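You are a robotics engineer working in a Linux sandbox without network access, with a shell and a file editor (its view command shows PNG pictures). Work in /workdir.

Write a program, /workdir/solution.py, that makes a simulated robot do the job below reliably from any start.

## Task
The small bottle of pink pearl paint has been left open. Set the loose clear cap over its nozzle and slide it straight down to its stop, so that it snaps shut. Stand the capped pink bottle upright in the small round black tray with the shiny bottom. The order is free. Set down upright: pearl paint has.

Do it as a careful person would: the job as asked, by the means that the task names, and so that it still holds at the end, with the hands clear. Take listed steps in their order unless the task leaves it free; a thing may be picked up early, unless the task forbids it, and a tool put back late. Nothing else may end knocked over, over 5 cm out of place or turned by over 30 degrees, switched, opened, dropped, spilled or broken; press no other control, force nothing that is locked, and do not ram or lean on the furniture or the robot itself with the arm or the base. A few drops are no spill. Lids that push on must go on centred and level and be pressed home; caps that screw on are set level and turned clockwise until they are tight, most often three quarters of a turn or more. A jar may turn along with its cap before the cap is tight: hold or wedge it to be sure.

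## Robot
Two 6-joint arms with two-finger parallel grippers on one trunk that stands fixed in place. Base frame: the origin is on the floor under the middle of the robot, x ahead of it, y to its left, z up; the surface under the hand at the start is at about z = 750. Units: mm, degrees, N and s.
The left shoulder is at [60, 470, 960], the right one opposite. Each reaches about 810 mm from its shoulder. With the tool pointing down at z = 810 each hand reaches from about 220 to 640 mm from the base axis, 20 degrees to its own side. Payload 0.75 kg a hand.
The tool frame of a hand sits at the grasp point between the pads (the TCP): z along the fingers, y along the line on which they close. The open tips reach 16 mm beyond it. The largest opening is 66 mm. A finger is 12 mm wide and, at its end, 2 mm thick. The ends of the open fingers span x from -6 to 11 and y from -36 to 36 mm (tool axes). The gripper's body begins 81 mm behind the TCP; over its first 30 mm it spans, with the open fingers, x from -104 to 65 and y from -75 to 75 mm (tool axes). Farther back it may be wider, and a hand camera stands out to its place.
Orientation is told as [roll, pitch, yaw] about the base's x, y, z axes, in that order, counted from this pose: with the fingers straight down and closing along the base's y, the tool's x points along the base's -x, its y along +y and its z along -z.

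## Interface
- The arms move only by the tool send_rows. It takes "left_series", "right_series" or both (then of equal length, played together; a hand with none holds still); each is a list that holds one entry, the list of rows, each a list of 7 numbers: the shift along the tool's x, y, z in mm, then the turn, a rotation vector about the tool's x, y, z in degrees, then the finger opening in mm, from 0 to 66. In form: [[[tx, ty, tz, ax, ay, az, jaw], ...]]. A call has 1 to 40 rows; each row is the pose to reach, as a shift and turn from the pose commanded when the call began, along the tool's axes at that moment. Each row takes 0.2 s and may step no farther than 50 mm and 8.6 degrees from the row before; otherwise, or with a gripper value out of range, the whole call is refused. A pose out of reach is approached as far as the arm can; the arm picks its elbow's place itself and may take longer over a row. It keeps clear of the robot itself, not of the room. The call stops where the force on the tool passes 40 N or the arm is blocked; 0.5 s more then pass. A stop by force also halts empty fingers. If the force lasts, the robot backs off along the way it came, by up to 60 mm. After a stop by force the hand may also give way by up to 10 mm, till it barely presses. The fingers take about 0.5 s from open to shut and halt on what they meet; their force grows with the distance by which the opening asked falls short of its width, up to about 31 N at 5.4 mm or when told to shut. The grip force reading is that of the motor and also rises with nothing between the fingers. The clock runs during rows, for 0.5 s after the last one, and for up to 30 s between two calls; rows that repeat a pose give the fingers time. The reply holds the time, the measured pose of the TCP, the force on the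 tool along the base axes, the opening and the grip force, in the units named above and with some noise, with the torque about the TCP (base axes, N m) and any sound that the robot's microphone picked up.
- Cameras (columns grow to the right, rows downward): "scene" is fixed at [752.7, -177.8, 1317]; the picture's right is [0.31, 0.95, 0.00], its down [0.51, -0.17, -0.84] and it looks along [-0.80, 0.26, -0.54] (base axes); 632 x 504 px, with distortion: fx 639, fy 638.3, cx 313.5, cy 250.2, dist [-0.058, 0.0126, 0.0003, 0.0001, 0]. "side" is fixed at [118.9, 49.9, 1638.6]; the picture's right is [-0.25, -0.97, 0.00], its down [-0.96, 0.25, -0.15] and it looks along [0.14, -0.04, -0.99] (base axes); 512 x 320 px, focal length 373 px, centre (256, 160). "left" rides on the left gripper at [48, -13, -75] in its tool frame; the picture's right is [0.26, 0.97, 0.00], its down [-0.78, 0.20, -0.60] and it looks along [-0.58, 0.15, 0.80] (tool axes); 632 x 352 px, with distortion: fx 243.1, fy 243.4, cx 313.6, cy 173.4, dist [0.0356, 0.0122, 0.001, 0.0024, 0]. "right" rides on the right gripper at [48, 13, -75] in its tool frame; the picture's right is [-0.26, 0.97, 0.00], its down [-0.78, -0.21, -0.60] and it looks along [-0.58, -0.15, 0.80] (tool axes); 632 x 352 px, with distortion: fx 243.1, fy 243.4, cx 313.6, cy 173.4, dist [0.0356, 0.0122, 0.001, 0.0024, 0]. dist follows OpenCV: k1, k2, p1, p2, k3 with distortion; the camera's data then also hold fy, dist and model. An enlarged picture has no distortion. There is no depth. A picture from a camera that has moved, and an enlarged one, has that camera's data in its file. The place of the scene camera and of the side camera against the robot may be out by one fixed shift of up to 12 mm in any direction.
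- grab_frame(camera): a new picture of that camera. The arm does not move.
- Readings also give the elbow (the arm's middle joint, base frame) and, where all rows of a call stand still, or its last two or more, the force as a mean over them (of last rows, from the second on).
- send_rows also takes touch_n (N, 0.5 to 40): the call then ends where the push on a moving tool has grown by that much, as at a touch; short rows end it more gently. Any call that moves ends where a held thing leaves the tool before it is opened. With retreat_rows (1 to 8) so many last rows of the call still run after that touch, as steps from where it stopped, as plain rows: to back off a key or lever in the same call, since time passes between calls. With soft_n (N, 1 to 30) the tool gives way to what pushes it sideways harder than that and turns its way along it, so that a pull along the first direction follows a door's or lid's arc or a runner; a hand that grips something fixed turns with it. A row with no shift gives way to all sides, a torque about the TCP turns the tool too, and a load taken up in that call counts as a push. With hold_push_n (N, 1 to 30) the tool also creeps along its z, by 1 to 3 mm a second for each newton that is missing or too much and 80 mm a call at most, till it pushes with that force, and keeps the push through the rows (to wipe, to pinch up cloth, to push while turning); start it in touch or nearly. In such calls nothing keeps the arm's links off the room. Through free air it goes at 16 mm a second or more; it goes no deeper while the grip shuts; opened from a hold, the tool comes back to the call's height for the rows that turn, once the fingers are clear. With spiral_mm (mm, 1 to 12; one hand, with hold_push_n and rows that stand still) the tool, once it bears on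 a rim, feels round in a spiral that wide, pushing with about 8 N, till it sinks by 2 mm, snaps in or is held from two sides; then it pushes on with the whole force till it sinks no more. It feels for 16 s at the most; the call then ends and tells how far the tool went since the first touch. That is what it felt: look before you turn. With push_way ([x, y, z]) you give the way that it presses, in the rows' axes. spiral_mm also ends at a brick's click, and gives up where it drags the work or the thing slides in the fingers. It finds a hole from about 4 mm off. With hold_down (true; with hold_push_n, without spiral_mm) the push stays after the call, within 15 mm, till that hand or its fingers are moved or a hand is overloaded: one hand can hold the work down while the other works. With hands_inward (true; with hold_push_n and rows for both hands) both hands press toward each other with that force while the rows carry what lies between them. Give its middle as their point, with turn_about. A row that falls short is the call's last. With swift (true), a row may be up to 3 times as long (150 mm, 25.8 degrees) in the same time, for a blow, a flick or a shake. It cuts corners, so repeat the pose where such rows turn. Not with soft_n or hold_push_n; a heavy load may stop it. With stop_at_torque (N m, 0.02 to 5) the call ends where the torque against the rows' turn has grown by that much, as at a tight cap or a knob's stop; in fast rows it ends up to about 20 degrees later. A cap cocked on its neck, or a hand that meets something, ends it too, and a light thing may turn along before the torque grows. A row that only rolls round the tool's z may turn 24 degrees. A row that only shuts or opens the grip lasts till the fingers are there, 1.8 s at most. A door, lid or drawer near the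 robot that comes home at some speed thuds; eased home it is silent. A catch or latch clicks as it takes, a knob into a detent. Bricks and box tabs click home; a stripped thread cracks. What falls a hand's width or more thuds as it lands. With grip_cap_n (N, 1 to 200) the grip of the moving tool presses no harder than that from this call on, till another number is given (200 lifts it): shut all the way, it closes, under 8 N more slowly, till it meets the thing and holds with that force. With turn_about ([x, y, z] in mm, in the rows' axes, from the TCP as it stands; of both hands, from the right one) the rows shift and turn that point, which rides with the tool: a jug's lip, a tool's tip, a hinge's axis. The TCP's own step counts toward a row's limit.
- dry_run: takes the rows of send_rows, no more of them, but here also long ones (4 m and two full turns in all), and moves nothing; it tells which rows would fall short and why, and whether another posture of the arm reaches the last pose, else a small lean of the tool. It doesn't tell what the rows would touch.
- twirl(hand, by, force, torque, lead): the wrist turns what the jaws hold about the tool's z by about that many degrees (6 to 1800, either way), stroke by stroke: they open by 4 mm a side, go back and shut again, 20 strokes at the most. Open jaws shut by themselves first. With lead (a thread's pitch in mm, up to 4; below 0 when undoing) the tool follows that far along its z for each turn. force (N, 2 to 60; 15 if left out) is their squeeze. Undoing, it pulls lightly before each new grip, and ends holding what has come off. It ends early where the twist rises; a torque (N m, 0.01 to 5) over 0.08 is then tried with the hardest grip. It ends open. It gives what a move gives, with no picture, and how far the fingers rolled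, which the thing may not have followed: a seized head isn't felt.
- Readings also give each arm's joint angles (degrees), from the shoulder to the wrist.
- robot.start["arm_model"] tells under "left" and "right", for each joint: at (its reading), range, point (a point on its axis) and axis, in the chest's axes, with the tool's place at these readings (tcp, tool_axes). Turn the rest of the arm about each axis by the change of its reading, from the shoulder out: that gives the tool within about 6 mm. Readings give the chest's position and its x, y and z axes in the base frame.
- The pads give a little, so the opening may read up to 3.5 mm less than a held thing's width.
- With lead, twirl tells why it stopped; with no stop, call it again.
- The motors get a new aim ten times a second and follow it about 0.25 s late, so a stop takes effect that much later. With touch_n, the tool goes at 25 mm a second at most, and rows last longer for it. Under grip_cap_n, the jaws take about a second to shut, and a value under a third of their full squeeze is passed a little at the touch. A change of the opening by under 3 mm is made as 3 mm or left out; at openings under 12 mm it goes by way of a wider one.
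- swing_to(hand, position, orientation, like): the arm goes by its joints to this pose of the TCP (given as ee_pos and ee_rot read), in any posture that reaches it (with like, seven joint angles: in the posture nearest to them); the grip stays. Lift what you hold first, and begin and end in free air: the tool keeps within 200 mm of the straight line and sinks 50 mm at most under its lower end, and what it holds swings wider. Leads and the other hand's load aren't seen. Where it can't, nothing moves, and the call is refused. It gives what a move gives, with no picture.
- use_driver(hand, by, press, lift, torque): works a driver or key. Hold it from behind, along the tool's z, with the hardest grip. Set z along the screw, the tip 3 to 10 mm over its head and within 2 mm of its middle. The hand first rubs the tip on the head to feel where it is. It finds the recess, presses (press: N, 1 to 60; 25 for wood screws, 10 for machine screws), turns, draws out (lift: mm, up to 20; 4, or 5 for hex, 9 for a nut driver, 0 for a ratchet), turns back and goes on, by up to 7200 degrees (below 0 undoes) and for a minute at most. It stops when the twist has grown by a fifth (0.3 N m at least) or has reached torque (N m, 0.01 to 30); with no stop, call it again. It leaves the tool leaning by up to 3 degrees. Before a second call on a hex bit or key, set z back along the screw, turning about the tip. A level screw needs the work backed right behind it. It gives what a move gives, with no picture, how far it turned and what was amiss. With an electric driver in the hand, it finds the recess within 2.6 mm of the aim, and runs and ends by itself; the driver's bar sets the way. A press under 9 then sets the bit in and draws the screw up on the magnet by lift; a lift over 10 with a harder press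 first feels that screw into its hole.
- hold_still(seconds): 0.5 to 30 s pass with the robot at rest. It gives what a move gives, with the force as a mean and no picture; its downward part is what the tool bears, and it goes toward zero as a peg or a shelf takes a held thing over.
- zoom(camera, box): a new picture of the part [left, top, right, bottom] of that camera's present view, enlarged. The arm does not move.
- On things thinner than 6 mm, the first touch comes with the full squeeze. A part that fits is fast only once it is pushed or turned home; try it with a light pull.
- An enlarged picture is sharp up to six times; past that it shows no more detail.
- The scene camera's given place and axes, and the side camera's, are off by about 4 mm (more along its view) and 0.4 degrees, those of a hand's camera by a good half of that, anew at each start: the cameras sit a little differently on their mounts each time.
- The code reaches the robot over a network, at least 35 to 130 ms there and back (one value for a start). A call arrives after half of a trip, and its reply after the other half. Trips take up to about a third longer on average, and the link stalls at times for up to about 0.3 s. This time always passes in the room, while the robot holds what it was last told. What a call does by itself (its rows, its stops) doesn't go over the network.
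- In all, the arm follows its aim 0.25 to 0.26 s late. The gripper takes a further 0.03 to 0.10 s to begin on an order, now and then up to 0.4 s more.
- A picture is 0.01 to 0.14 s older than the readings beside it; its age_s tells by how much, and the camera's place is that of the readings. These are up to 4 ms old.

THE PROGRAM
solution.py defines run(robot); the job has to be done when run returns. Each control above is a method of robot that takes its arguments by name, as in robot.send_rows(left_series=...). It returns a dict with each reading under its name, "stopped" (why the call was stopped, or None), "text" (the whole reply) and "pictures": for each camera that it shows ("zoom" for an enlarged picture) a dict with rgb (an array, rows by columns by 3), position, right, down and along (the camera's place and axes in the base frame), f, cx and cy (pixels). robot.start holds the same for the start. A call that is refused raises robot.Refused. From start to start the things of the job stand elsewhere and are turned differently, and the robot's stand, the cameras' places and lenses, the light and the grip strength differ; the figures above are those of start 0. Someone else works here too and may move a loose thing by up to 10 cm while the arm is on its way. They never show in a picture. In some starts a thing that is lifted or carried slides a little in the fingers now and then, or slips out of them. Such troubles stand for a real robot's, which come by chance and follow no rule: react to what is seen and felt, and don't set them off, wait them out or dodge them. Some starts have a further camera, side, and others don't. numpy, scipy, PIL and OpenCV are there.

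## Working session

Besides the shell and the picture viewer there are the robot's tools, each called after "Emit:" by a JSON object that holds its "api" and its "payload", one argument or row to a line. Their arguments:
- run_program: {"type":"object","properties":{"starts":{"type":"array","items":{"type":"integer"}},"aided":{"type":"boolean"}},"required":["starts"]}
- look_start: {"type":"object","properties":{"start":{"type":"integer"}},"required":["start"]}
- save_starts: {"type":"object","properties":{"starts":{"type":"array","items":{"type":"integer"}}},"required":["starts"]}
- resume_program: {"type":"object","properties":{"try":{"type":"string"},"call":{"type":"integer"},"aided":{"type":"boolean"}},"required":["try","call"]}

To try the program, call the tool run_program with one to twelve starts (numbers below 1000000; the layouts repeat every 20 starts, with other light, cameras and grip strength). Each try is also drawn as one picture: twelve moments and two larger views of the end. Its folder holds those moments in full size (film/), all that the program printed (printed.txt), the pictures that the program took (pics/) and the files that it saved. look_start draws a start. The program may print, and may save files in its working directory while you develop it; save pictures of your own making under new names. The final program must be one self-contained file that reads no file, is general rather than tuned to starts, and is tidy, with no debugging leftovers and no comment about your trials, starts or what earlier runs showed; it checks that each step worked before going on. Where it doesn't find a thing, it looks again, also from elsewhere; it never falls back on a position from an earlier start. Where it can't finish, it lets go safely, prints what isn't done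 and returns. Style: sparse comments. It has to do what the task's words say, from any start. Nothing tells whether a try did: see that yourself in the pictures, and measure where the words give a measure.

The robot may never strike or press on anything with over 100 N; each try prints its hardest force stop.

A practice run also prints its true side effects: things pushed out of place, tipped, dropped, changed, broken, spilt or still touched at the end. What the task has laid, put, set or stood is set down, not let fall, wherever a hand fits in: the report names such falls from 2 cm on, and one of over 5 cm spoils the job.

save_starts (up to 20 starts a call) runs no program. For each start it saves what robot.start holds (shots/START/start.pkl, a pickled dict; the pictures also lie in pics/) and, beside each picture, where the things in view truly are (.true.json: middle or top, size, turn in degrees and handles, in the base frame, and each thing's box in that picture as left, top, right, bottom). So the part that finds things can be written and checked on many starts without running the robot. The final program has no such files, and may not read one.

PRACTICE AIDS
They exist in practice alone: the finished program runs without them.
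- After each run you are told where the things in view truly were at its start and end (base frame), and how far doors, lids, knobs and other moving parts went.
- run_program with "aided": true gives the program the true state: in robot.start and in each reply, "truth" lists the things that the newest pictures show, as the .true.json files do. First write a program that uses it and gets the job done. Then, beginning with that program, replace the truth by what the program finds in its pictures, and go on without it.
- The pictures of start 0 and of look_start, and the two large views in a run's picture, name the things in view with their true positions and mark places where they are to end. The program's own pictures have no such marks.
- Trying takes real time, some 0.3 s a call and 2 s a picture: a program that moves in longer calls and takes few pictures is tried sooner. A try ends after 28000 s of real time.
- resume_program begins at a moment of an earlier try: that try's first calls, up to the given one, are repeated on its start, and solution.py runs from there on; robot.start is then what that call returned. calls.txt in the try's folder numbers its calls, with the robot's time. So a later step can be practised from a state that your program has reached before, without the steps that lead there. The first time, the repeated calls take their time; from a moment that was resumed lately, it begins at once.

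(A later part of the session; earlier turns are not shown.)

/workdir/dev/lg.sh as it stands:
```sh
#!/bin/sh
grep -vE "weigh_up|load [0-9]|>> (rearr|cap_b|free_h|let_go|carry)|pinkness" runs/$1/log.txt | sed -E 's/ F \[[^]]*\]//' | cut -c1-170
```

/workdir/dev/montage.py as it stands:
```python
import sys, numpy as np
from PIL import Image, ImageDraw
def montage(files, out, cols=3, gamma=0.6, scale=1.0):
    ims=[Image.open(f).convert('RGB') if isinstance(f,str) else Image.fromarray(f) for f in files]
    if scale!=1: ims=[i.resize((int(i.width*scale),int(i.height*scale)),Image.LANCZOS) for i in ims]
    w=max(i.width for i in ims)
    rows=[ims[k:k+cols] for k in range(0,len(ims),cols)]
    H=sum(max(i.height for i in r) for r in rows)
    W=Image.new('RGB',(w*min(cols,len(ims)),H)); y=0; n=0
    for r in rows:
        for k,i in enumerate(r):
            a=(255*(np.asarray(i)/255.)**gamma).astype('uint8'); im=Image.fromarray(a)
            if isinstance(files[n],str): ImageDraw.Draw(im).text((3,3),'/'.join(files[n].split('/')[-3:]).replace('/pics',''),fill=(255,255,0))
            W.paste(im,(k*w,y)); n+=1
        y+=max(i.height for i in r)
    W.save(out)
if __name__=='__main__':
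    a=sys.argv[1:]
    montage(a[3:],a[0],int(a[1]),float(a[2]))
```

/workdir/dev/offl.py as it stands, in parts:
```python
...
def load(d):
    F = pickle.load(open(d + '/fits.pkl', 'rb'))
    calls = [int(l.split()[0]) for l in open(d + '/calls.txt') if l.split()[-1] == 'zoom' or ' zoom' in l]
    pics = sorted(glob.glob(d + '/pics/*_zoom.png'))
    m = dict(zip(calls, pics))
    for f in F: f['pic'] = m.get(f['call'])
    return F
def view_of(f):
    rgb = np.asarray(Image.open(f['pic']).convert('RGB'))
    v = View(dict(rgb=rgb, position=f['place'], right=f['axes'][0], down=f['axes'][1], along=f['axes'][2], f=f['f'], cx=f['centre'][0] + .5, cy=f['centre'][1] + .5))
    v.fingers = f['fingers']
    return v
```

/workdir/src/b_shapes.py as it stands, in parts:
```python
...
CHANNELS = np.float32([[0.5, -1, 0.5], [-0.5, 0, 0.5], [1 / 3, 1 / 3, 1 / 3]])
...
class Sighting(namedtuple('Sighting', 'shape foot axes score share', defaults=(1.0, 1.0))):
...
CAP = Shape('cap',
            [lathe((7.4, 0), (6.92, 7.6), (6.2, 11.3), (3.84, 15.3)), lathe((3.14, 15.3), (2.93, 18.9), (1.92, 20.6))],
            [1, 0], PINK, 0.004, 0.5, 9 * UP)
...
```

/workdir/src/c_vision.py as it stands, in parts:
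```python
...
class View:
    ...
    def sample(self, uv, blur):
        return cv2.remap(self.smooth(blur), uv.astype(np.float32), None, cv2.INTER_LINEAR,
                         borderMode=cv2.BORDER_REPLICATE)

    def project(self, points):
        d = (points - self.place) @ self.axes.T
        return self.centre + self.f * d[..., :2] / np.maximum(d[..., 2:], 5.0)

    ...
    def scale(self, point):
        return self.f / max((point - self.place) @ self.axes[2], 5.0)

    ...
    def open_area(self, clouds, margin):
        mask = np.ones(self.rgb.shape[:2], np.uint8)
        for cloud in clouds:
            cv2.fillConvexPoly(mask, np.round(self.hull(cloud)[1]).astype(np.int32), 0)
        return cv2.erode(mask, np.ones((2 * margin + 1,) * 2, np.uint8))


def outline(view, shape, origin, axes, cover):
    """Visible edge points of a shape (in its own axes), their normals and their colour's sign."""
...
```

```bash
cd /workdir && cat runs/024_start100/printed.txt; dev/lg.sh 024_start100 | grep -v " go " | grep -v "blue bottle" | sed -n 14,90p | cut -c1-140
```

```text
HOOK drop_cap
Setback: the cap has slipped out.
Setback: a place is beyond the reach of the right arm.
Setback: the left arm was stopped: stopped in row 16 (left hand): the held thing left the tool; the commanded pose is now the measured one.
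Setback: the cap is no longer where it was.
Setback: the cap is no longer where it was.
Setback: no hand can get at the pink bottle.
Setback: the cap is no longer where it was.
Setback: no hand can get at the pink bottle.
Setback: the cap is no longer where it was.
Not done: the cap is not snapped onto the pink bottle; the pink bottle is not standing in the tray.
  39.8 30 ## HOOK drop_cap
  49.7 36 !! cap_bottle Setback the cap has slipped out
  49.7 36 >> recover cap [310. -38. 755.] bottle [239. -11. 791.] tray [258.  97. 756.]
  55.8 40 >> look_at cap [360. 300. 826.] bottle [239. -11. 791.]
  65.2 43   fit 14 pink bottle identify 0.73 1.00 foot [239.  -16.  752.8] axis [-0.9  0.7 57.3]
  65.2 43   fit 15 pink bottle identify 0.22 1.00 foot [225.9  29.9 755.7] axis [ 19.4 -53.8  -3.9]
  65.2 44 >> survey cap [310. -38. 755.] bottle [239. -11. 791.] tray [258.  97. 756.]
  74.7 50   fit 16 cap identify 0.61 0.56 foot [328.6 -27.5 732.7] axis [-3.7 -2.1 57.1]
  74.7 50   fit 17 cap identify 0.91 0.90 foot [328.8 -29.  752.5] axis [-48.3 -30.4  -5.5]
  74.7 50 >> restand cap [310. -38. 755.] bottle [239. -11. 791.] tray [258.  97. 756.]
  74.7 50 >> pick cap [310. -38. 755.] bottle [239. -11. 791.] tray [258.  97. 756.]
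  90.6 54   fit 18 pink bottle identify 0.67 0.94 foot [241.2  -4.3 751.4] axis [-0.1 -0.  57.3]
  90.6 54   fit 19 pink bottle identify 0.33 0.71 foot [211.4 -51.  775. ] axis [18.3 54.2  3.3]
  90.6 56   fit 20 cap identify 0.56 1.00 foot [310.9 -31.4 744.8] axis [ -2.8 -10.7  56.2]
  90.6 56   fit 21 cap identify 0.76 1.00 foot [316.2 -28.9 750.6] axis [-48.6 -30.1  -3.8]
  97.1 60   fit 22 cap track 0.77 1.00 foot [316.3 -29.1 752.4] axis [-47.7 -31.6  -2.6]
 104.5 66   fit 23 cap track 0.77 1.00 foot [316.1 -28.9 753.3] axis [-47.5 -31.8  -4. ]
 109.8 69   fit 24 cap kept 0.84 0.92 foot [316.5 -28.1 864.3] axis [-45.5 -34.3  -5.8]
 116.8 71   fit 25 cap kept 0.67 0.91 foot [325.4 -37.  861.1] axis [27.8 50.   3.8]
 116.8 71 >> set_down cap [332. -33. 866.] bottle [239. -11. 791.] tray [258.  97. 756.]
 116.8 71 !! set_down Setback a place is beyond the reach of the right arm
 116.8 71 !! restand Setback a place is beyond the reach of the right arm
 116.8 71 !! rearrange Setback a place is beyond the reach of the right arm
 116.8 71 !! cap_bottle Setback a place is beyond the reach of the right arm
 116.8 71 >> recover cap [332. -33. 866.] bottle [239. -11. 791.] tray [258.  97. 756.]
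 116.8 71 >> put_back cap [332. -33. 866.] bottle [239. -11. 791.] tray [258.  97. 756.]
 118.6 73   fit 30 cap kept 0.69 0.87 foot [324.5 -38.1 867.3] axis [ 25.2  46.9 -21.2]
 121.6 75   fit 35 cap kept 0.70 0.87 foot [305.1 -41.6 864.9] axis [27.3 50.3  1.9]
 121.6 75 >> set_down cap [318. -35. 868.] bottle [239. -11. 791.] tray [258.  97. 756.]
 149.0 92 >> restand cap [360. 300. 826.] bottle [239. -11. 791.]
 149.0 92 >> pick cap [360. 300. 826.] bottle [239. -11. 791.]
 158.0 95   fit 40 pink bottle identify 0.74 0.92 foot [239.   -9.8 747.1] axis [ 0.5 -0.8 57.3]
 158.0 95   fit 41 pink bottle identify 0.43 1.00 foot [245.1  -2.2 759.2] axis [-35.3 -45.1  -2.4]
 158.0 97   fit 42 cap identify 0.63 1.00 foot [312.6 -48.9 744.3] axis [-5.1  1.3 57.1]
 158.0 97   fit 43 cap identify 0.88 1.00 foot [313.6 -44.5 754.9] axis [23.7 51.9 -5.6]
 165.4 101   fit 44 cap track 0.87 1.00 foot [312.5 -44.2 755.8] axis [23.8 51.9 -5.2]
 167.3 103   fit 45 cap track 0.81 1.00 foot [311.9 -44.2 756.1] axis [23.6 51.9 -5.1]
 172.7 106   fit 46 cap kept 0.67 0.88 foot [313.5 -44.8 861.4] axis [21.6 52.9 -4.1]
 177.1 107 !! carry Setback the left arm was stopped: stopped in row 16 (left hand): the held thing left the tool; the commanded pose is now
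 177.1 107 !! restand Setback the left arm was stopped: stopped in row 16 (left hand): the held thing left the tool; the commanded pose is n
 177.1 107 !! rearrange Setback the left arm was stopped: stopped in row 16 (left hand): the held thing left the tool; the commanded pose is
 177.1 107 !! cap_bottle Setback the left arm was stopped: stopped in row 16 (left hand): the held thing left the tool; the commanded pose i
 177.1 107 >> recover cap [197. -51. 755.] bottle [239. -11. 791.] tray [258.  97. 756.]
 182.9 111 >> look_at cap [360. 300. 826.] bottle [239. -11. 791.] tray [258.  97. 756.]
 192.4 114   fit 51 pink bottle identify 0.74 1.00 foot [238.3 -16.1 752.9] axis [-0.5  0.8 57.3]
 192.4 114   fit 52 pink bottle identify 0.22 1.00 foot [201.3 -52.6 764.6] axis [45.4 34.6  5.2]
 192.4 115 >> survey cap [197. -51. 755.] bottle [239. -11. 791.] tray [258.  97. 756.]
 201.9 121   fit 53 cap identify 0.33 1.00 foot [ 577.8 -171.8  751.1] axis [-4.2  4.3 57. ]
 201.9 121   fit 54 cap identify 0.42 1.00 foot [ 578.3 -167.   755.1] axis [-14.9 -55.2  -3.8]
 201.9 122   fit 55 cap identify 0.27 1.00 foot [ 381.8 -390.7  755.6] axis [ 4.1  4.7 57. ]
 201.9 122   fit 56 cap identify 0.36 1.00 foot [ 376.6 -389.5  759. ] axis [57.3  0.9 -0.7]
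 201.9 123   fit 57 cap identify 0.25 1.00 foot [ 239.2 -170.4  749. ] axis [ 3.6  5.6 56.9]
 201.9 123   fit 58 cap identify 0.33 1.00 foot [ 256.4 -167.9  759.3] axis [-39.6 -41.4  -1. ]
 205.4 126   fit 59 cap identify 0.34 1.00 foot [ 382.9 -394.7  750.5] axis [ 1.6  5.6 57. ]
 205.4 126   fit 60 cap identify 0.42 1.00 foot [ 374.7 -389.2  759.3] axis [57.2  3.2  1.8]
 205.4 127   fit 61 cap identify 0.19 1.00 foot [ 582.  -215.8  749.1] axis [ 2.9  4.4 57.1]
 205.4 127   fit 62 cap identify 0.28 1.00 foot [ 567.8 -235.4  754.3] axis [16.2 55.  -0.1]
 205.4 128   fit 63 cap identify 0.35 1.00 foot [ 637.7 -131.8  749.7] axis [ 0.6  5.1 57.1]
 205.4 128   fit 64 cap identify 0.45 1.00 foot [ 634.7 -127.4  764.8] axis [-18.5 -54.2  -2. ]
 209.0 131   fit 65 cap identify 0.32 0.15 foot [522.6 269.3 755.9] axis [-4.8  4.8 56.9]
 209.0 131   fit 66 cap identify 0.35 0.70 foot [512.4 278.5 758.5] axis [ 38.9 -42.   -3.5]
 209.0 132   fit 67 cap identify 0.14 1.00 foot [ 451.2 -344.8  739.5] axis [-8.9  6.1 56.3]
 209.0 132   fit 68 cap identify 0.28 1.00 foot [ 438.1 -341.6  749.8] axis [14.1 55.3 -5.3]
 209.0 133   fit 69 cap identify 0.23 1.00 foot [ 449.2 -306.4  723.3] axis [-9.6 -2.  56.4]
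 209.0 133   fit 70 cap identify 0.37 1.00 foot [ 444.1 -305.3  743.6] axis [11.7 56.  -2.1]
 219.1 138   fit 71 cap identify 0.27 1.00 foot [341.8 292.  750.8] axis [ 4.2 -1.  57.1]
 219.1 138   fit 72 cap identify 0.39 1.00 foot [352.4 309.7 741.9] axis [ 30.2 -48.6  -3.4]
 219.1 139   fit 73 cap identify 0.79 1.00 foot [400.  336.6 748.4] axis [ 7.   6.3 56.5]
 219.1 139   fit 74 cap identify 0.76 1.00 foot [396.3 332.9 754.1] axis [40.8 39.9  5.7]
 219.1 139 >> pick cap [197. -51. 755.] bottle [239. -11. 791.] tray [258.  97. 756.]
 226.5 142   fit 75 cap identify 0.25 1.00 foot [427.8 358.2 770.1] axis [ 2.6  2.2 57.2]
 226.5 142   fit 76 cap identify 0.31 1.00 foot [438.7 385.  771.8] axis [-38.  -42.9   0.9]
 226.5 144   fit 77 cap identify 0.36 1.00 foot [538.2 321.8 734.3] axis [-8.6  4.3 56.5]
 226.5 144   fit 78 cap identify 0.54 1.00 foot [532.5 323.8 749. ] axis [-36.9 -43.8   1.4]
 226.5 145   fit 79 cap identify 0.71 0.12 foot [635.1 232.8 752.4] axis [ 9.2  6.3 56.2]
 226.5 145   fit 80 cap identify 0.62 0.72 foot [634.5 227.4 759.9] axis [-23.2  52.4  -0.5]
 226.5 145 !! pick Replan 
```

```bash
cd /workdir && python3 dev/montage.py pics/m.png 3 1 runs/024_start98/fit046.jpg runs/024_start98/fit058.jpg runs/024_start98/fit070.jpg runs/024_start100/fit073.jpg runs/024_start98/fit044.jpg runs/024_start97/fit051.jpg runs/024_start97/fit052.jpg runs/024_start100/fit025.jpg runs/024_start100/fit046.jpg
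```

```text
(no output)
```

View /workdir/pics/m.png

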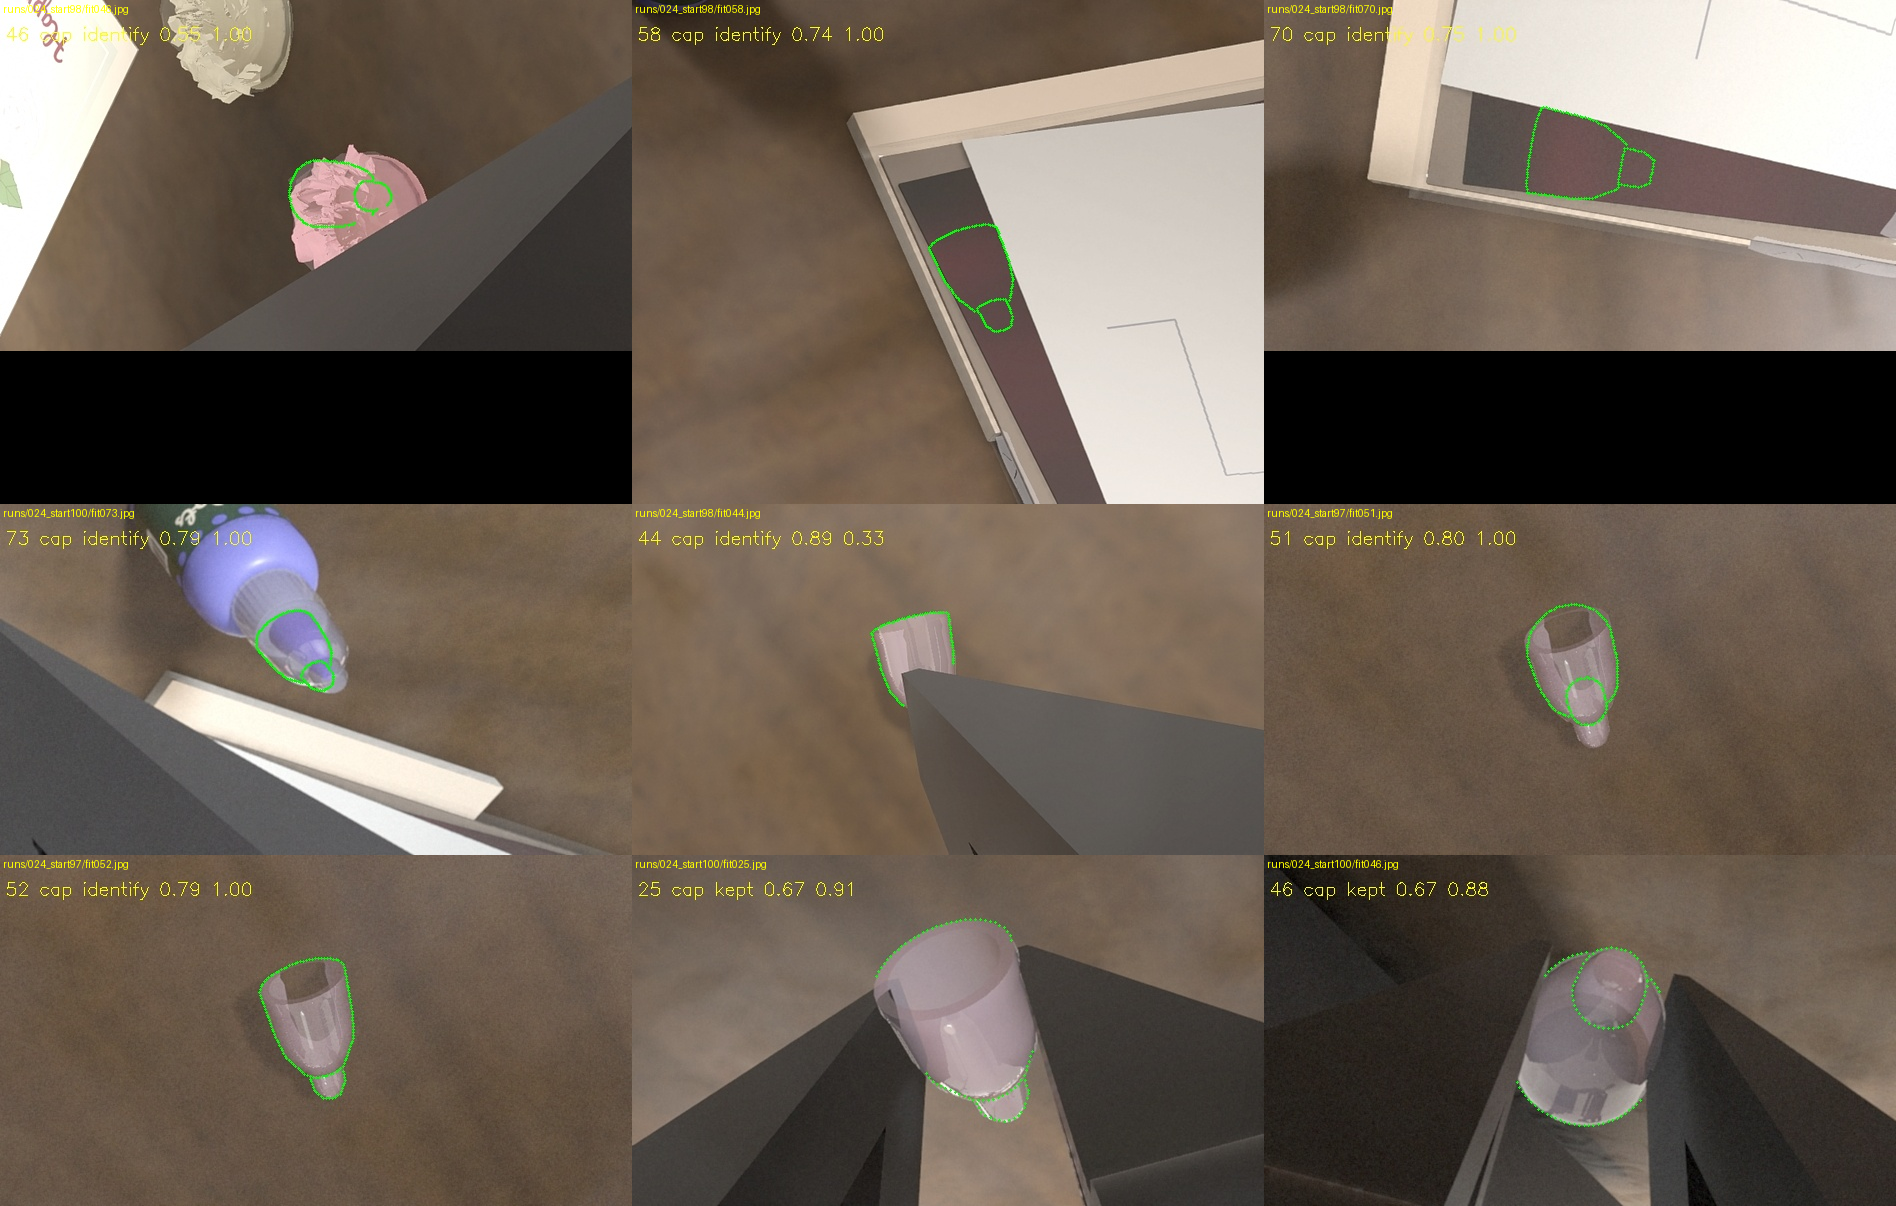

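```bash
cd /workdir && cat dev/offl.py && cat > dev/capstat.py <<'E'
import sys, glob, re, pickle
sys.path.insert(0, 'dev')
from offl import *
rows = []
for d in sorted(glob.glob('runs/02[0-9]_*')):
    truth = None; tr = {}
    for line in open(d + '/log.txt'):
        m = re.search(r'>> \w+ cap \[([^\]]*)\]', line)
        if m:
            t = np.array(m.group(1).split(), float)
            if t[2] < 800 or t[1] < 150: truth = t
        m = re.search(r'fit (\d+) cap identify', line)
        if m: tr[int(m.group(1))] = truth
    F = [f for f in load(d) if f['name'] == 'cap' and f['who'] == 'identify' and f['fit']]
    for f in F:
        s = S.Sighting(S.CAP, *f['fit'])
        if s.score < 0.45: continue
        v = view_of(f)
        body, n, sg = S.outline(v, s.shape, s.foot, s.axes, f['cover'])
        if len(body) < 10: continue
        uv = v.project(s.foot + body @ s.axes.T)[sg > 0]; n = n[sg > 0]
        k = v.scale(s.foot)
        col = lambda mm: np.log(v.sample((uv + mm * k * n)[None], 2.0)[0]) @ S.CHANNELS.T
        ins = np.vstack([col(-1.5), col(-3)]); out = np.vstack([col(3), col(6)])
        diff = np.median(ins, 0) - np.median(out, 0)
        spread = np.percentile(out, 85, axis=0) - np.percentile(out, 15, axis=0)
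        t = tr.get(f['n'])
        dist = 999 if t is None else np.linalg.norm((t - s.middle)[:2])
        rows.append(dict(run=d[5:], n=f['n'], call=f['call'], score=s.score, share=s.share, up=s.upright, dist=dist, tz=None if t is None else t[2], diff=diff, spread=spread, scale=k, far=np.linalg.norm(v.place - s.foot)))
pickle.dump(rows, open('dev/capstat.pkl', 'wb'))
print(len(rows))
E
timeout 550 python3 dev/capstat.py
```

```text
import glob, pickle, sys, os, numpy as np
from PIL import Image
ns = {}
exec(''.join(open(f).read() for f in sorted(glob.glob('/workdir/src/[a-f]_*.py'))), ns)
globals().update(ns)
np.set_printoptions(suppress=True, precision=2, linewidth=220)
def load(d):
    F = pickle.load(open(d + '/fits.pkl', 'rb'))
    calls = [int(l.split()[0]) for l in open(d + '/calls.txt') if l.split()[-1] == 'zoom' or ' zoom' in l]
    pics = sorted(glob.glob(d + '/pics/*_zoom.png'))
    m = dict(zip(calls, pics))
    for f in F: f['pic'] = m.get(f['call'])
    return F
def view_of(f):
    rgb = np.asarray(Image.open(f['pic']).convert('RGB'))
    v = View(dict(rgb=rgb, position=f['place'], right=f['axes'][0], down=f['axes'][1], along=f['axes'][2], f=f['f'], cx=f['centre'][0] + .5, cy=f['centre'][1] + .5))
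    v.fingers = f['fingers']
    return vTraceback (most recent call last):
  File "/workdir/dev/capstat.py", line 16, in <module>
    s = S.Sighting(S.CAP, *f['fit'])
        ^
NameError: name 'S' is not defined
```

```bash
cd /workdir && sed -i 's/S\.//g' dev/capstat.py && timeout 550 python3 dev/capstat.py && python3 - <<'E'
import pickle, numpy as np
np.set_printoptions(suppress=True, precision=2, linewidth=220)
R = pickle.load(open('/workdir/dev/capstat.pkl','rb'))
# best per call
best = {}
for r in R:
    k = (r['run'], r['call'])
    if k not in best or r['score'] > best[k]['score']: best[k] = r
B = [r for r in best.values() if r['score'] > 0.55]
T = [r for r in B if r['dist'] < 45]; F = [r for r in B if r['dist'] >= 45]
print(len(T), len(F))
for name, G in (('true', T), ('false', F)):
    print(name)
    A = np.array([[r['score'], *r['diff'], *r['spread'], r['far']] for r in G])
    print(np.percentile(A, [0, 3, 10, 50, 90, 97, 100], axis=0))
for r in F: print(r['run'], r['n'], '%.2f %.2f' % (r['score'], r['share']), r['diff'], r['spread'], int(r['dist']), int(r['far']))
E
```

```text
Traceback (most recent call last):
  File "/workdir/dev/capstat.py", line 24, in <module>
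    ins = np.vstack([col(-1.5), col(-3)]); out = np.vstack([col(3), col(6)])
                     ~~~^^^^^^
  File "/workdir/dev/capstat.py", line 23, in <lambda>
    col = lambda mm: np.log(v.sample((uv + mm * k * n)[None], 2.0)[0]) @ CHANNELT
                                                                         ^^^^^^^^
NameError: name 'CHANNELT' is not defined. Did you mean: 'CHANNELS'?
```

```bash
cd /workdir && sed -i 's/CHANNELT/CHANNELS.T/' dev/capstat.py && timeout 550 python3 dev/capstat.py && cat > dev/capstat2.py <<'E'
import pickle, numpy as np
np.set_printoptions(suppress=True, precision=2, linewidth=220)
R = pickle.load(open('/workdir/dev/capstat.pkl','rb'))
best = {}
for r in R:
    k = (r['run'], r['call'])
    if k not in best or r['score'] > best[k]['score']: best[k] = r
B = [r for r in best.values() if r['score'] > 0.55]
T = [r for r in B if r['dist'] < 45]; F = [r for r in B if r['dist'] >= 45]
print(len(T), len(F))
for name, G in (('true', T), ('false', F)):
    print(name)
    A = np.array([[r['score'], *r['diff'], *r['spread'], r['far']] for r in G])
    print(np.percentile(A, [0, 3, 10, 50, 90, 97, 100], axis=0))
for r in F: print(r['run'], r['n'], '%.2f %.2f' % (r['score'], r['share']), r['diff'], r['spread'], int(r['dist']), int(r['far']))
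E
python3 dev/capstat2.py
```

```text
506
181 61
true
[[  0.62   0.04  -0.03  -0.08   0.01   0.02   0.05 201.83]
 [  0.73   0.05   0.01   0.14   0.01   0.02   0.07 206.25]
 [  0.76   0.06   0.05   0.29   0.01   0.03   0.1  208.7 ]
 [  0.82   0.08   0.12   0.5    0.02   0.04   0.15 225.51]
 [  0.87   0.09   0.15   0.72   0.03   0.06   0.23 396.24]
 [  0.89   0.1    0.17   0.81   0.03   0.07   0.42 677.23]
 [  0.91   0.11   0.19   0.91   0.37   0.2    1.16 989.18]]
false
[[  0.55   0.05  -0.08  -1.21   0.01   0.02   0.1  193.62]
 [  0.56   0.07  -0.07  -1.19   0.02   0.02   0.17 200.21]
 [  0.58   0.09  -0.06  -0.76   0.03   0.07   0.2  205.98]
 [  0.67   0.14  -0.04  -0.11   0.1    0.12   1.24 263.49]
 [  0.74   0.19   0.21   0.83   0.17   0.2    1.4  841.3 ]
 [  0.88   0.3    0.23   1.26   0.3    0.26   1.42 854.94]
 [  0.94   0.4    0.29   1.31   0.43   0.32   1.84 889.87]]
022_start85 14 0.57 1.00 [0.12 0.15 1.02] [0.13 0.25 1.17] 156 263
024_start100 73 0.79 1.00 [0.19 0.29 0.42] [0.13 0.32 0.68] 438 431
024_start100 79 0.71 0.12 [ 0.07  0.24 -0.88] [0.02 0.21 1.11] 523 326
024_start100 84 0.60 1.00 [0.16 0.05 0.83] [0.29 0.23 0.96] 304 458
024_start100 122 0.56 1.00 [0.08 0.18 1.31] [0.02 0.03 0.18] 70 336
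024_start100 156 0.88 0.59 [ 0.11 -0.06 -0.46] [0.03 0.07 1.84] 441 530
024_start100 162 0.65 1.00 [ 0.09 -0.07 -0.06] [0.17 0.15 0.25] 464 276
024_start100 164 0.69 1.00 [ 0.08 -0.07 -0.05] [0.16 0.14 0.25] 461 241
024_start100 168 0.62 1.00 [ 0.07 -0.06 -0.04] [0.19 0.16 0.26] 447 242
024_start100 174 0.56 1.00 [0.17 0.06 0.86] [0.19 0.09 0.99] 321 456
024_start100 212 0.57 1.00 [0.08 0.19 1.25] [0.02 0.02 0.18] 73 345
024_start100 215 0.58 1.00 [0.4  0.05 0.67] [0.43 0.19 1.48] 78 257
024_start95 44 0.69 1.00 [0.18 0.22 0.14] [0.1  0.19 0.25] 490 847
024_start95 50 0.68 1.00 [0.16 0.21 0.13] [0.1  0.19 0.22] 496 844
024_start95 55 0.67 1.00 [0.13 0.17 0.11] [0.1  0.19 0.21] 498 848
024_start95 60 0.68 1.00 [0.16 0.21 0.13] [0.1  0.19 0.23] 495 841
024_start95 68 0.59 1.00 [0.13 0.17 0.16] [0.13 0.31 0.5 ] 366 272
024_start95 74 0.66 1.00 [ 0.11 -0.04 -0.51] [0.09 0.1  1.3 ] 462 255
024_start95 76 0.69 1.00 [ 0.13 -0.06 -0.33] [0.13 0.11 1.4 ] 456 215
024_start95 78 0.69 1.00 [ 0.15 -0.05 -0.76] [0.09 0.11 1.3 ] 460 210
024_start95 80 0.68 1.00 [ 0.15 -0.04  0.01] [0.11 0.12 1.33] 460 213
024_start95 82 0.73 1.00 [ 0.16 -0.05 -0.48] [0.1  0.12 1.32] 458 209
024_start95 84 0.67 1.00 [ 0.13 -0.05 -0.11] [0.06 0.12 1.33] 457 193
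024_start95 89 0.66 1.00 [ 0.14 -0.04  0.01] [0.12 0.12 1.35] 460 216
024_start95 96 0.74 1.00 [0.09 0.02 0.26] [0.01 0.02 0.24] 62 717
024_start95 107 0.63 1.00 [0.11 0.21 0.19] [0.1  0.2  0.21] 471 773
024_start95 115 0.66 0.86 [ 0.09  0.05 -0.02] [0.09 0.23 0.18] 388 412
024_start95 120 0.94 1.00 [ 0.27 -0.08 -0.8 ] [0.08 0.02 0.69] 310 889
024_start95 129 0.65 1.00 [0.12 0.21 0.2 ] [0.1  0.2  0.21] 473 777
024_start95 143 0.65 1.00 [0.12 0.22 0.18] [0.1  0.2  0.22] 473 777
024_start95 155 0.90 1.00 [ 0.28  0.03 -0.19] [0.1  0.16 0.2 ] 189 792
024_start95 165 0.69 1.00 [0.17 0.22 0.14] [0.1  0.19 0.24] 497 845
024_start95 178 0.57 1.00 [0.13 0.08 0.8 ] [0.15 0.1  0.94] 104 660
024_start95 190 0.63 1.00 [0.11 0.21 0.19] [0.1  0.2  0.21] 472 774
024_start95 201 0.71 1.00 [ 0.29  0.04 -0.15] [0.1  0.16 0.18] 161 763
024_start96 76 0.58 1.00 [ 0.31  0.06 -0.54] [0.31 0.08 0.69] 310 462
024_start97 65 0.74 1.00 [0.09 0.15 0.59] [0.03 0.06 0.13] 47 354
024_start98 46 0.55 1.00 [0.19 0.04 1.28] [0.21 0.1  1.35] 199 352
024_start98 58 0.74 1.00 [ 0.15 -0.06 -0.83] [0.05 0.09 1.4 ] 427 881
024_start98 60 0.69 1.00 [ 0.12 -0.05 -0.23] [0.12 0.11 1.33] 415 208
024_start98 62 0.72 1.00 [ 0.14 -0.05 -0.18] [0.13 0.12 1.39] 422 227
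024_start98 66 0.71 1.00 [ 0.14 -0.05 -0.51] [0.07 0.11 1.37] 420 201
024_start98 68 0.64 1.00 [ 0.12 -0.05 -0.34] [0.11 0.1  1.32] 418 214
024_start98 70 0.75 1.00 [ 0.14 -0.06 -0.57] [0.04 0.1  1.4 ] 421 206
024_start98 72 0.64 1.00 [ 0.11 -0.05 -0.14] [0.11 0.11 1.33] 422 212
024_start98 76 0.66 1.00 [ 0.13 -0.06 -0.31] [0.03 0.13 1.41] 420 203
024_start98 78 0.65 1.00 [ 0.13 -0.05 -0.  ] [0.11 0.11 1.33] 422 215
024_start98 82 0.70 1.00 [ 0.15 -0.05 -0.46] [0.1  0.11 1.35] 421 211
024_start98 84 0.63 1.00 [ 0.11 -0.04 -0.22] [0.11 0.11 1.29] 422 215
024_start98 86 0.73 1.00 [ 0.14 -0.05 -0.45] [0.05 0.12 1.39] 421 207
024_start98 87 0.67 1.00 [ 0.12 -0.04 -0.55] [0.09 0.1  1.25] 419 204
024_start98 93 0.63 1.00 [ 0.14 -0.05 -0.17] [0.13 0.13 1.36] 415 235
024_start98 100 0.66 1.00 [ 0.15 -0.05 -1.19] [0.14 0.12 1.24] 414 242
024_start98 102 0.69 1.00 [ 0.14 -0.05 -0.61] [0.12 0.11 1.36] 430 205
024_start98 104 0.72 1.00 [ 0.14 -0.05 -0.18] [0.14 0.11 1.39] 437 214
024_start98 108 0.69 1.00 [ 0.14 -0.06 -1.21] [0.06 0.09 1.38] 425 198
024_start98 110 0.68 1.00 [ 0.14 -0.04 -1.2 ] [0.08 0.09 1.37] 426 200
024_start98 115 0.65 1.00 [ 0.13 -0.06 -0.54] [0.13 0.11 1.39] 423 216
024_start98 116 0.68 1.00 [ 0.15 -0.06 -0.64] [0.12 0.11 1.4 ] 431 236
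024_start99 76 0.58 1.00 [0.18 0.08 1.01] [0.16 0.12 1.11] 257 364
024_start99 83 0.63 0.62 [0.05 0.16 0.83] [0.01 0.02 0.1 ] 89 299
```

```bash
cd /workdir && cat >> dev/capstat2.py <<'E'
print('----')
by = {}
for r in R:
    if r['dist'] < 45: by.setdefault((r['run'], r['call']), []).append(r)
st, ly = [], []
for k, g in by.items():
    if len(g) == 2 and max(x['score'] for x in g) > 0.6:
        a, b = g
        (st if a['tz'] > 757.5 else ly).append((round(a['score'] - b['score'], 2), int(a['far']), k[0][2:], a['n']))
print(len(st), sorted(st)[:14]); print(len(ly), sorted(ly)[::-1][:12])
E
python3 dev/capstat2.py | sed -n '/----/,$p'
```

```text
----
88 [(-0.4, 227, '3_start95', 31), (-0.33, 215, '3_start90', 57), (-0.14, 217, '4_start96', 58), (-0.12, 364, '2_start87', 4), (-0.1, 213, '4_start97', 239), (0.01, 371, '0_start77', 3), (0.01, 372, '0_start74', 5), (0.01, 396, '0_start76', 2), (0.01, 396, '1_start81', 4), (0.01, 400, '4_start95', 5), (0.01, 402, '3_start91', 6), (0.01, 408, '3_start90', 2), (0.02, 205, '3_start93', 37), (0.02, 223, '1_start82', 20)]
79 [(0.02, 215, '4_start97', 175), (0.0, 214, '4_start97', 51), (-0.01, 211, '4_start97', 84), (-0.04, 386, '4_start96', 22), (-0.05, 233, '4_start96', 52), (-0.05, 220, '4_start97', 31), (-0.06, 224, '4_start97', 53), (-0.08, 212, '4_start97', 96), (-0.09, 235, '4_start97', 41), (-0.15, 224, '4_start97', 229), (-0.15, 223, '4_start97', 217), (-0.15, 220, '3_start91', 44)]
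```

```bash
cd /workdir && cat > dev/capstat.py <<'E'
import sys, glob, re, pickle
sys.path.insert(0, 'dev')
from offl import *
def overlap(view, seen, cover):
    k = view.scale(seen.middle)
    inside = 1 - view.open_area(seen.clouds, 0)
    free = view.open_area(cover, 3) > 0
    away = cv2.distanceTransform(1 - inside, cv2.DIST_L2, 3) / k
    colours = view.colours(max(1.0, round(0.4 * k)))
    a, b = (away == 0) & free, (away > 0) & (away < 8) & free
    if a.sum() < 10 or b.sum() < 10: return 0, np.zeros(3)
    base = np.median(colours[b], 0)
    diff = np.median(colours[a], 0) - base
    level = np.clip((np.abs(colours[..., 0] - base[0]) / max(diff[0], 0.02) - 0.25) / 0.5, 0, 1)
    return level[a].sum() / (a.sum() + level[b].sum()), diff
rows = []
for d in sorted(glob.glob('runs/02[0-9]_*')):
    truth = None; tr = {}; pend = []
    for line in open(d + '/log.txt'):
        m = re.search(r'>> (\w+) cap \[([^\]]*)\]', line)
        if m:
            t = np.array(m.group(2).split(), float)
            if t[2] < 800 or t[1] < 150:
                truth = t
                for n in pend: tr[n] = t
                pend = []
        m = re.search(r'fit (\d+) cap identify', line)
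        if m:
            tr[int(m.group(1))] = truth
            if truth is not None and truth[2] > 762: pend.append(int(m.group(1)))
    F = [f for f in load(d) if f['name'] == 'cap' and f['who'] == 'identify' and f['fit']]
    for f in F:
        s = Sighting(CAP, *f['fit'])
        if s.score < 0.45: continue
        v = view_of(f)
        iou, diff = overlap(v, s, f['cover'])
        t = tr.get(f['n'])
        dist = 999 if t is None else np.linalg.norm((t - s.middle)[:2])
        rows.append(dict(run=d[5:], n=f['n'], call=f['call'], score=s.score, share=s.share, up=s.upright, dist=dist, tz=None if t is None else t[2], diff=diff, iou=iou, far=np.linalg.norm(v.place - s.foot)))
pickle.dump(rows, open('dev/capstat.pkl', 'wb'))
E
cat > dev/capstat2.py <<'E'
import pickle, numpy as np
np.set_printoptions(suppress=True, precision=2, linewidth=220)
R = pickle.load(open('/workdir/dev/capstat.pkl','rb'))
best = {}
for r in R:
    k = (r['run'], r['call'])
    if k not in best or r['score'] > best[k]['score']: best[k] = r
B = [r for r in best.values() if r['score'] > 0.55]
T = [r for r in B if r['dist'] < 45]; F = [r for r in B if r['dist'] >= 45]
for name, G in (('true', T), ('false', F)):
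    print(name, len(G))
    A = np.array([[r['score'], r['iou'], *r['diff'], r['far']] for r in G])
    print(np.percentile(A, [0, 3, 10, 50, 90, 97, 100], axis=0))
for r in sorted(F, key=lambda r: -r['iou'])[:10] + sorted(T, key=lambda r: r['iou'])[:8]: print(r['run'], r['n'], '%.2f %.2f iou %.2f' % (r['score'], r['share'], r['iou']), r['diff'], int(r['dist']), int(r['far']))
by = {}
for r in R:
    if r['dist'] < 45: by.setdefault((r['run'], r['call']), []).append(r)
st, ly = [], []
for k, g in by.items():
    if len(g) == 2 and max(x['score'] for x in g) > 0.6:
        a, b = g
        (st if a['tz'] > 757.5 else ly).append((round(float(a['iou'] - b['iou']), 2), round(a['score'] - b['score'], 2), int(a['far']), k[0][2:], a['n']))
print(len(st), sorted(st)[:14]); print(len(ly), sorted(ly)[::-1][:12])
E
timeout 550 python3 dev/capstat.py; python3 dev/capstat2.py
```

```text
true 181
[[  0.62   0.44   0.04  -0.03  -0.03 201.83]
 [  0.73   0.76   0.04   0.01   0.17 206.25]
 [  0.76   0.78   0.06   0.05   0.31 208.7 ]
 [  0.82   0.88   0.07   0.12   0.51 225.51]
 [  0.87   0.92   0.08   0.15   0.71 396.24]
 [  0.89   0.94   0.09   0.17   0.77 677.23]
 [  0.91   0.96   0.1    0.19   0.92 989.18]]
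false 61
[[  0.55   0.31   0.05  -0.09  -1.11 193.62]
 [  0.56   0.34   0.07  -0.08  -1.07 200.21]
 [  0.58   0.44   0.09  -0.05  -0.83 205.98]
 [  0.67   0.53   0.14  -0.03  -0.2  263.49]
 [  0.74   0.67   0.19   0.22   0.83 841.3 ]
 [  0.88   0.77   0.31   0.23   1.08 854.94]
 [  0.94   0.87   0.38   0.31   1.24 889.87]]
024_start97 65 0.74 1.00 iou 0.87 [0.08 0.15 0.63] 47 354
024_start95 96 0.74 1.00 iou 0.78 [0.08 0.02 0.22] 62 717
024_start100 79 0.71 0.12 iou 0.77 [ 0.05  0.23 -0.77] 523 326
024_start95 155 0.90 1.00 iou 0.76 [ 0.31  0.03 -0.19] 189 792
024_start95 120 0.94 1.00 iou 0.74 [ 0.27 -0.09 -0.83] 310 889
024_start95 201 0.71 1.00 iou 0.74 [ 0.31  0.04 -0.2 ] 161 763
024_start100 212 0.57 1.00 iou 0.67 [0.08 0.16 1.11] 73 345
024_start100 122 0.56 1.00 iou 0.64 [0.07 0.16 1.07] 70 336
024_start95 84 0.67 1.00 iou 0.61 [ 0.13 -0.04 -0.23] 457 193
024_start99 76 0.58 1.00 iou 0.60 [0.18 0.07 0.96] 257 364
022_start87 24 0.83 1.00 iou 0.44 [ 0.04 -0.03 -0.03] 3 223
022_start87 5 0.62 1.00 iou 0.47 [0.08 0.14 0.36] 9 384
022_start89 33 0.84 1.00 iou 0.60 [0.07 0.11 0.54] 2 230
024_start97 175 0.81 1.00 iou 0.67 [0.07 0.13 0.53] 3 215
024_start97 51 0.80 1.00 iou 0.67 [0.08 0.13 0.53] 3 214
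024_start97 32 0.79 1.00 iou 0.76 [0.07 0.11 0.46] 0 216
021_start83 4 0.86 1.00 iou 0.76 [0.08 0.14 0.61] 7 395
024_start99 94 0.78 1.00 iou 0.76 [0.07 0.1  0.38] 0 212
88 [(-0.23, -0.4, 227, '3_start95', 31), (-0.15, -0.14, 217, '4_start96', 58), (-0.13, -0.33, 215, '3_start90', 57), (-0.11, -0.1, 213, '4_start97', 239), (-0.01, 0.02, 395, '1_start83', 4), (-0.01, 0.09, 230, '2_start89', 33), (0.0, 0.01, 396, '0_start76', 2), (0.0, 0.01, 396, '1_start81', 4), (-0.0, 0.01, 402, '3_start91', 6), (0.0, 0.02, 400, '0_start75', 5), (0.0, 0.02, 425, '0_start72', 3), (0.0, 0.06, 227, '2_start86', 21), (0.0, 0.06, 964, '4_start96', 88), (0.0, 0.07, 989, '2_start84', 20)]
79 [(-0.08, -0.05, 220, '4_start97', 31), (-0.1, -0.08, 212, '4_start97', 96), (-0.1, -0.15, 224, '4_start97', 229), (-0.1, -0.24, 223, '4_start97', 114), (-0.1, -0.35, 260, '4_start98', 43), (-0.11, 0.0, 214, '4_start97', 51), (-0.11, -0.01, 211, '4_start97', 84), (-0.11, -0.04, 386, '4_start96', 22), (-0.11, -0.15, 223, '4_start97', 217), (-0.11, -0.19, 212, '4_start97', 49), (-0.11, -0.26, 220, '4_start97', 86), (-0.11, -0.26, 213, '4_start97', 108)]
```

```bash
cd /workdir && python3 dev/montage.py pics/m.png 3 1 runs/022_start87/fit024.jpg runs/022_start87/fit005.jpg runs/022_start89/fit033.jpg runs/024_start100/fit122.jpg runs/024_start100/fit212.jpg runs/024_start99/fit083.jpg
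```

```text
(no output)
```

View /workdir/pics/m.png

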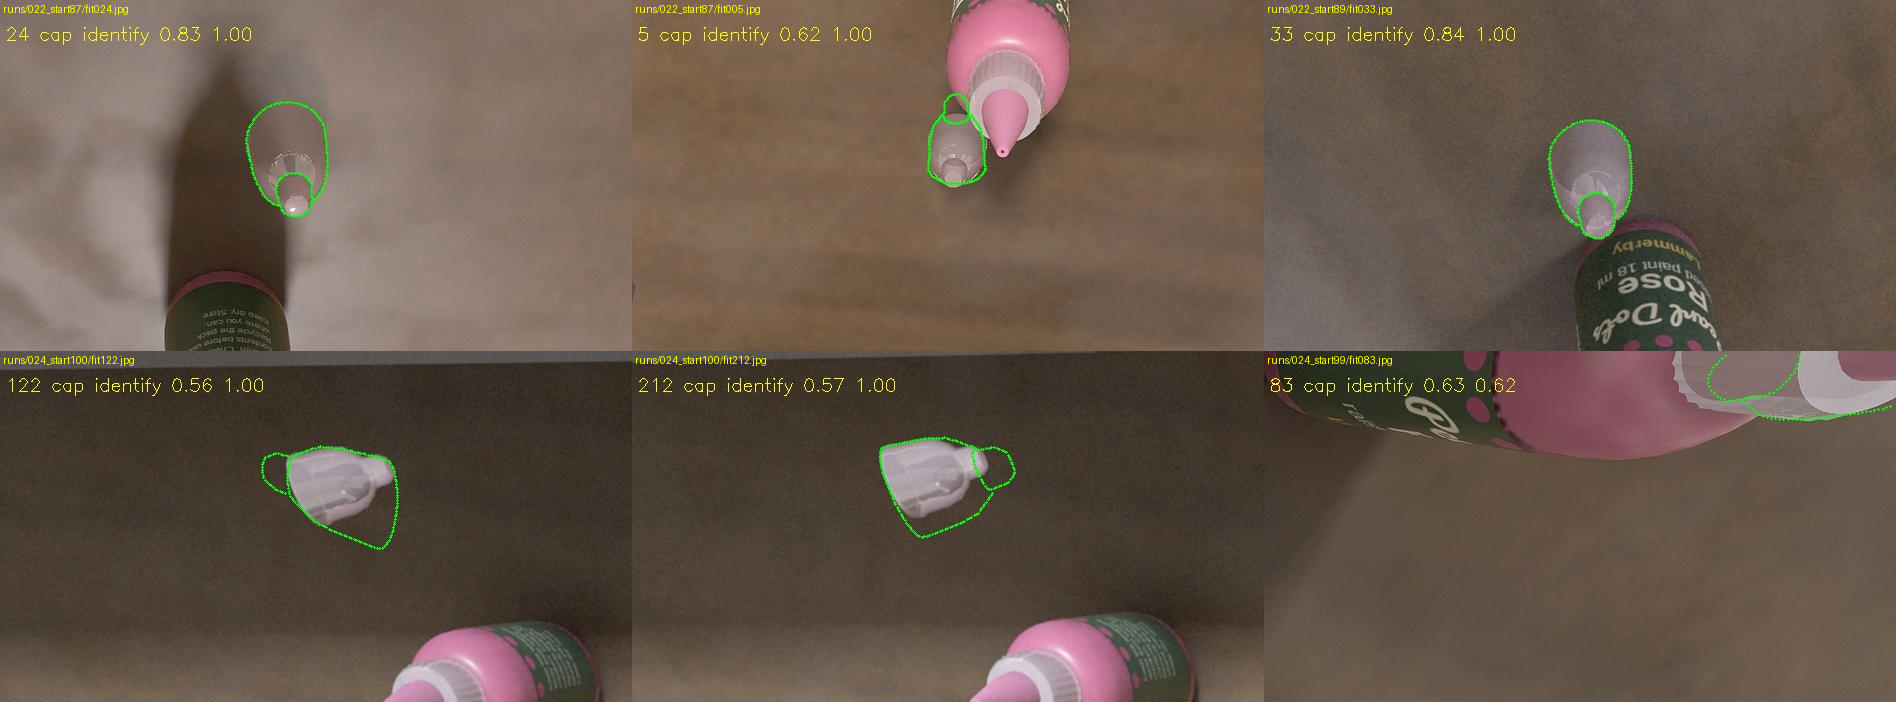

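```bash
cd /workdir && dev/lg.sh 024_start100 | awk '$2>=100 && $2<=108' | cut -c1-150; grep -n "TEXT" runs/024_start100/log.txt | cut -c1-300; echo; dev/lg.sh 024_start98 | grep -v "blue bottle" | sed -n '/HOOK tip/,$p' | cut -c1-140 | tail -12; echo; cat runs/024_start99/printed.txt; grep TEXT runs/024_start99/log.txt | cut -c1-260
```

```text
 165.4 100 go l [332.2  -2.7 796.9] err [-0.1  1.  -0.6] jaw 32.0  
 165.4 101   fit 44 cap track 0.87 1.00 foot [312.5 -44.2 755.8] axis [23.8 51.9 -5.2]
 167.3 102 go l [319.8 -28.5 767.6] err [0.3 0.4 0.3] jaw 31.8  
 167.3 103   fit 45 cap track 0.81 1.00 foot [311.9 -44.2 756.1] axis [23.6 51.9 -5.1]
 172.7 105 go l [320.1 -29.2 872. ] err [-0.1 -0.1 -1.6] jaw 11.8  
 172.7 106   fit 46 cap kept 0.67 0.88 foot [313.5 -44.8 861.4] axis [21.6 52.9 -4.1]
 177.1 107 go l [326.3 -28.7 875.1] err [-6.9 -1.9 -6.3] jaw 0.0  stopped in row 16 (left hand): the held thing left the tool; the commanded pose is n
 177.1 107 !! carry Setback the left arm was stopped: stopped in row 16 (left hand): the held thing left the tool; the commanded pose is now the measu
 177.1 107 !! restand Setback the left arm was stopped: stopped in row 16 (left hand): the held thing left the tool; the commanded pose is now the mea
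 177.1 107 !! rearrange Setback the left arm was stopped: stopped in row 16 (left hand): the held thing left the tool; the commanded pose is now the m
 177.1 107 !! cap_bottle Setback the left arm was stopped: stopped in row 16 (left hand): the held thing left the tool; the commanded pose is now the 
 177.1 107 >> recover cap [197. -51. 755.] bottle [239. -11. 791.] tray [258.  97. 756.]
449: 424.9 297 TEXT 177.1 t: 177.1 | left_ee_pos: [326.3, -28.7, 875.2] | left_ee_rot: [-35.5, -11.0, -46.8] | left_wrist_force: [7.6, -9.5, 1.0] | left_ft_torque: [0.25, 0.16, -0.21] | left_opening: 0.0 | left_finger_force: 25.7 | left_joint angles: [50.3, 40.2, 0.0, 72.5, 40.7, 61.1, -18.5] | left

 662.0 444 !! pick Replan 
 662.0 444 !! restand Replan 
 662.0 444 !! rearrange Replan 
 662.0 444 >> deliver cap [428. -41. 763.] bottle [400. -60. 763.] tray [353.  93. 756.]
 662.0 444 >> pick cap [428. -41. 763.] bottle [400. -60. 763.] tray [353.  93. 756.]
 671.4 447 go l [352.  226.7 890.3] err [-0.8 -1.2  2.3] jaw 52.2  
 671.4 450   fit 221 pink bottle identify 0.03 1.00 foot [367.6 219.  759. ] axis [-5.4  5.6 56.8]
 671.4 450   fit 222 pink bottle identify 0.09 1.00 foot [408.9 207.5 764.2] axis [-52.4  23.1   1.4]
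 671.4 453   fit 223 pink bottle identify 0.26 1.00 foot [409.2 -58.6 743.9] axis [ 2.9 -2.9 57.1]
 671.4 453   fit 224 pink bottle identify 0.72 1.00 foot [372.8 -82.  776.3] axis [47.6 31.9 -1.5]
 671.4 453 !! pick Replan 
 671.4 453 !! deliver Replan 

HOOK drop_cap
Setback: the cap has slipped out.
Setback: the fingers missed the cap.
Setback: the right arm was stopped: stopped in row 1 (right hand): the force on the tool passed its limit at 40 N (the readings are from after the stop); the commanded pose is now the measured one.
Setback: a place is beyond the reach of the right arm.
HOOK tip_bottle
Setback: the pink bottle has slipped out.
The pink bottle stands capped in the tray.
 538.4 360 TEXT 139.4 t: 139.4 | left_ee_pos: [299.3, 380.4, 996.4] | left_ee_rot: [0.2, 0.8, -14.9] | left_wrist_force: [1.0, -0.9, -1.0] | left_mean force: [0.76, -0.54, -0.15] | left_ft_torque: [0.01, -0.01, 0.01] | left_opening: 66.0 | left_finger_force: 0
```

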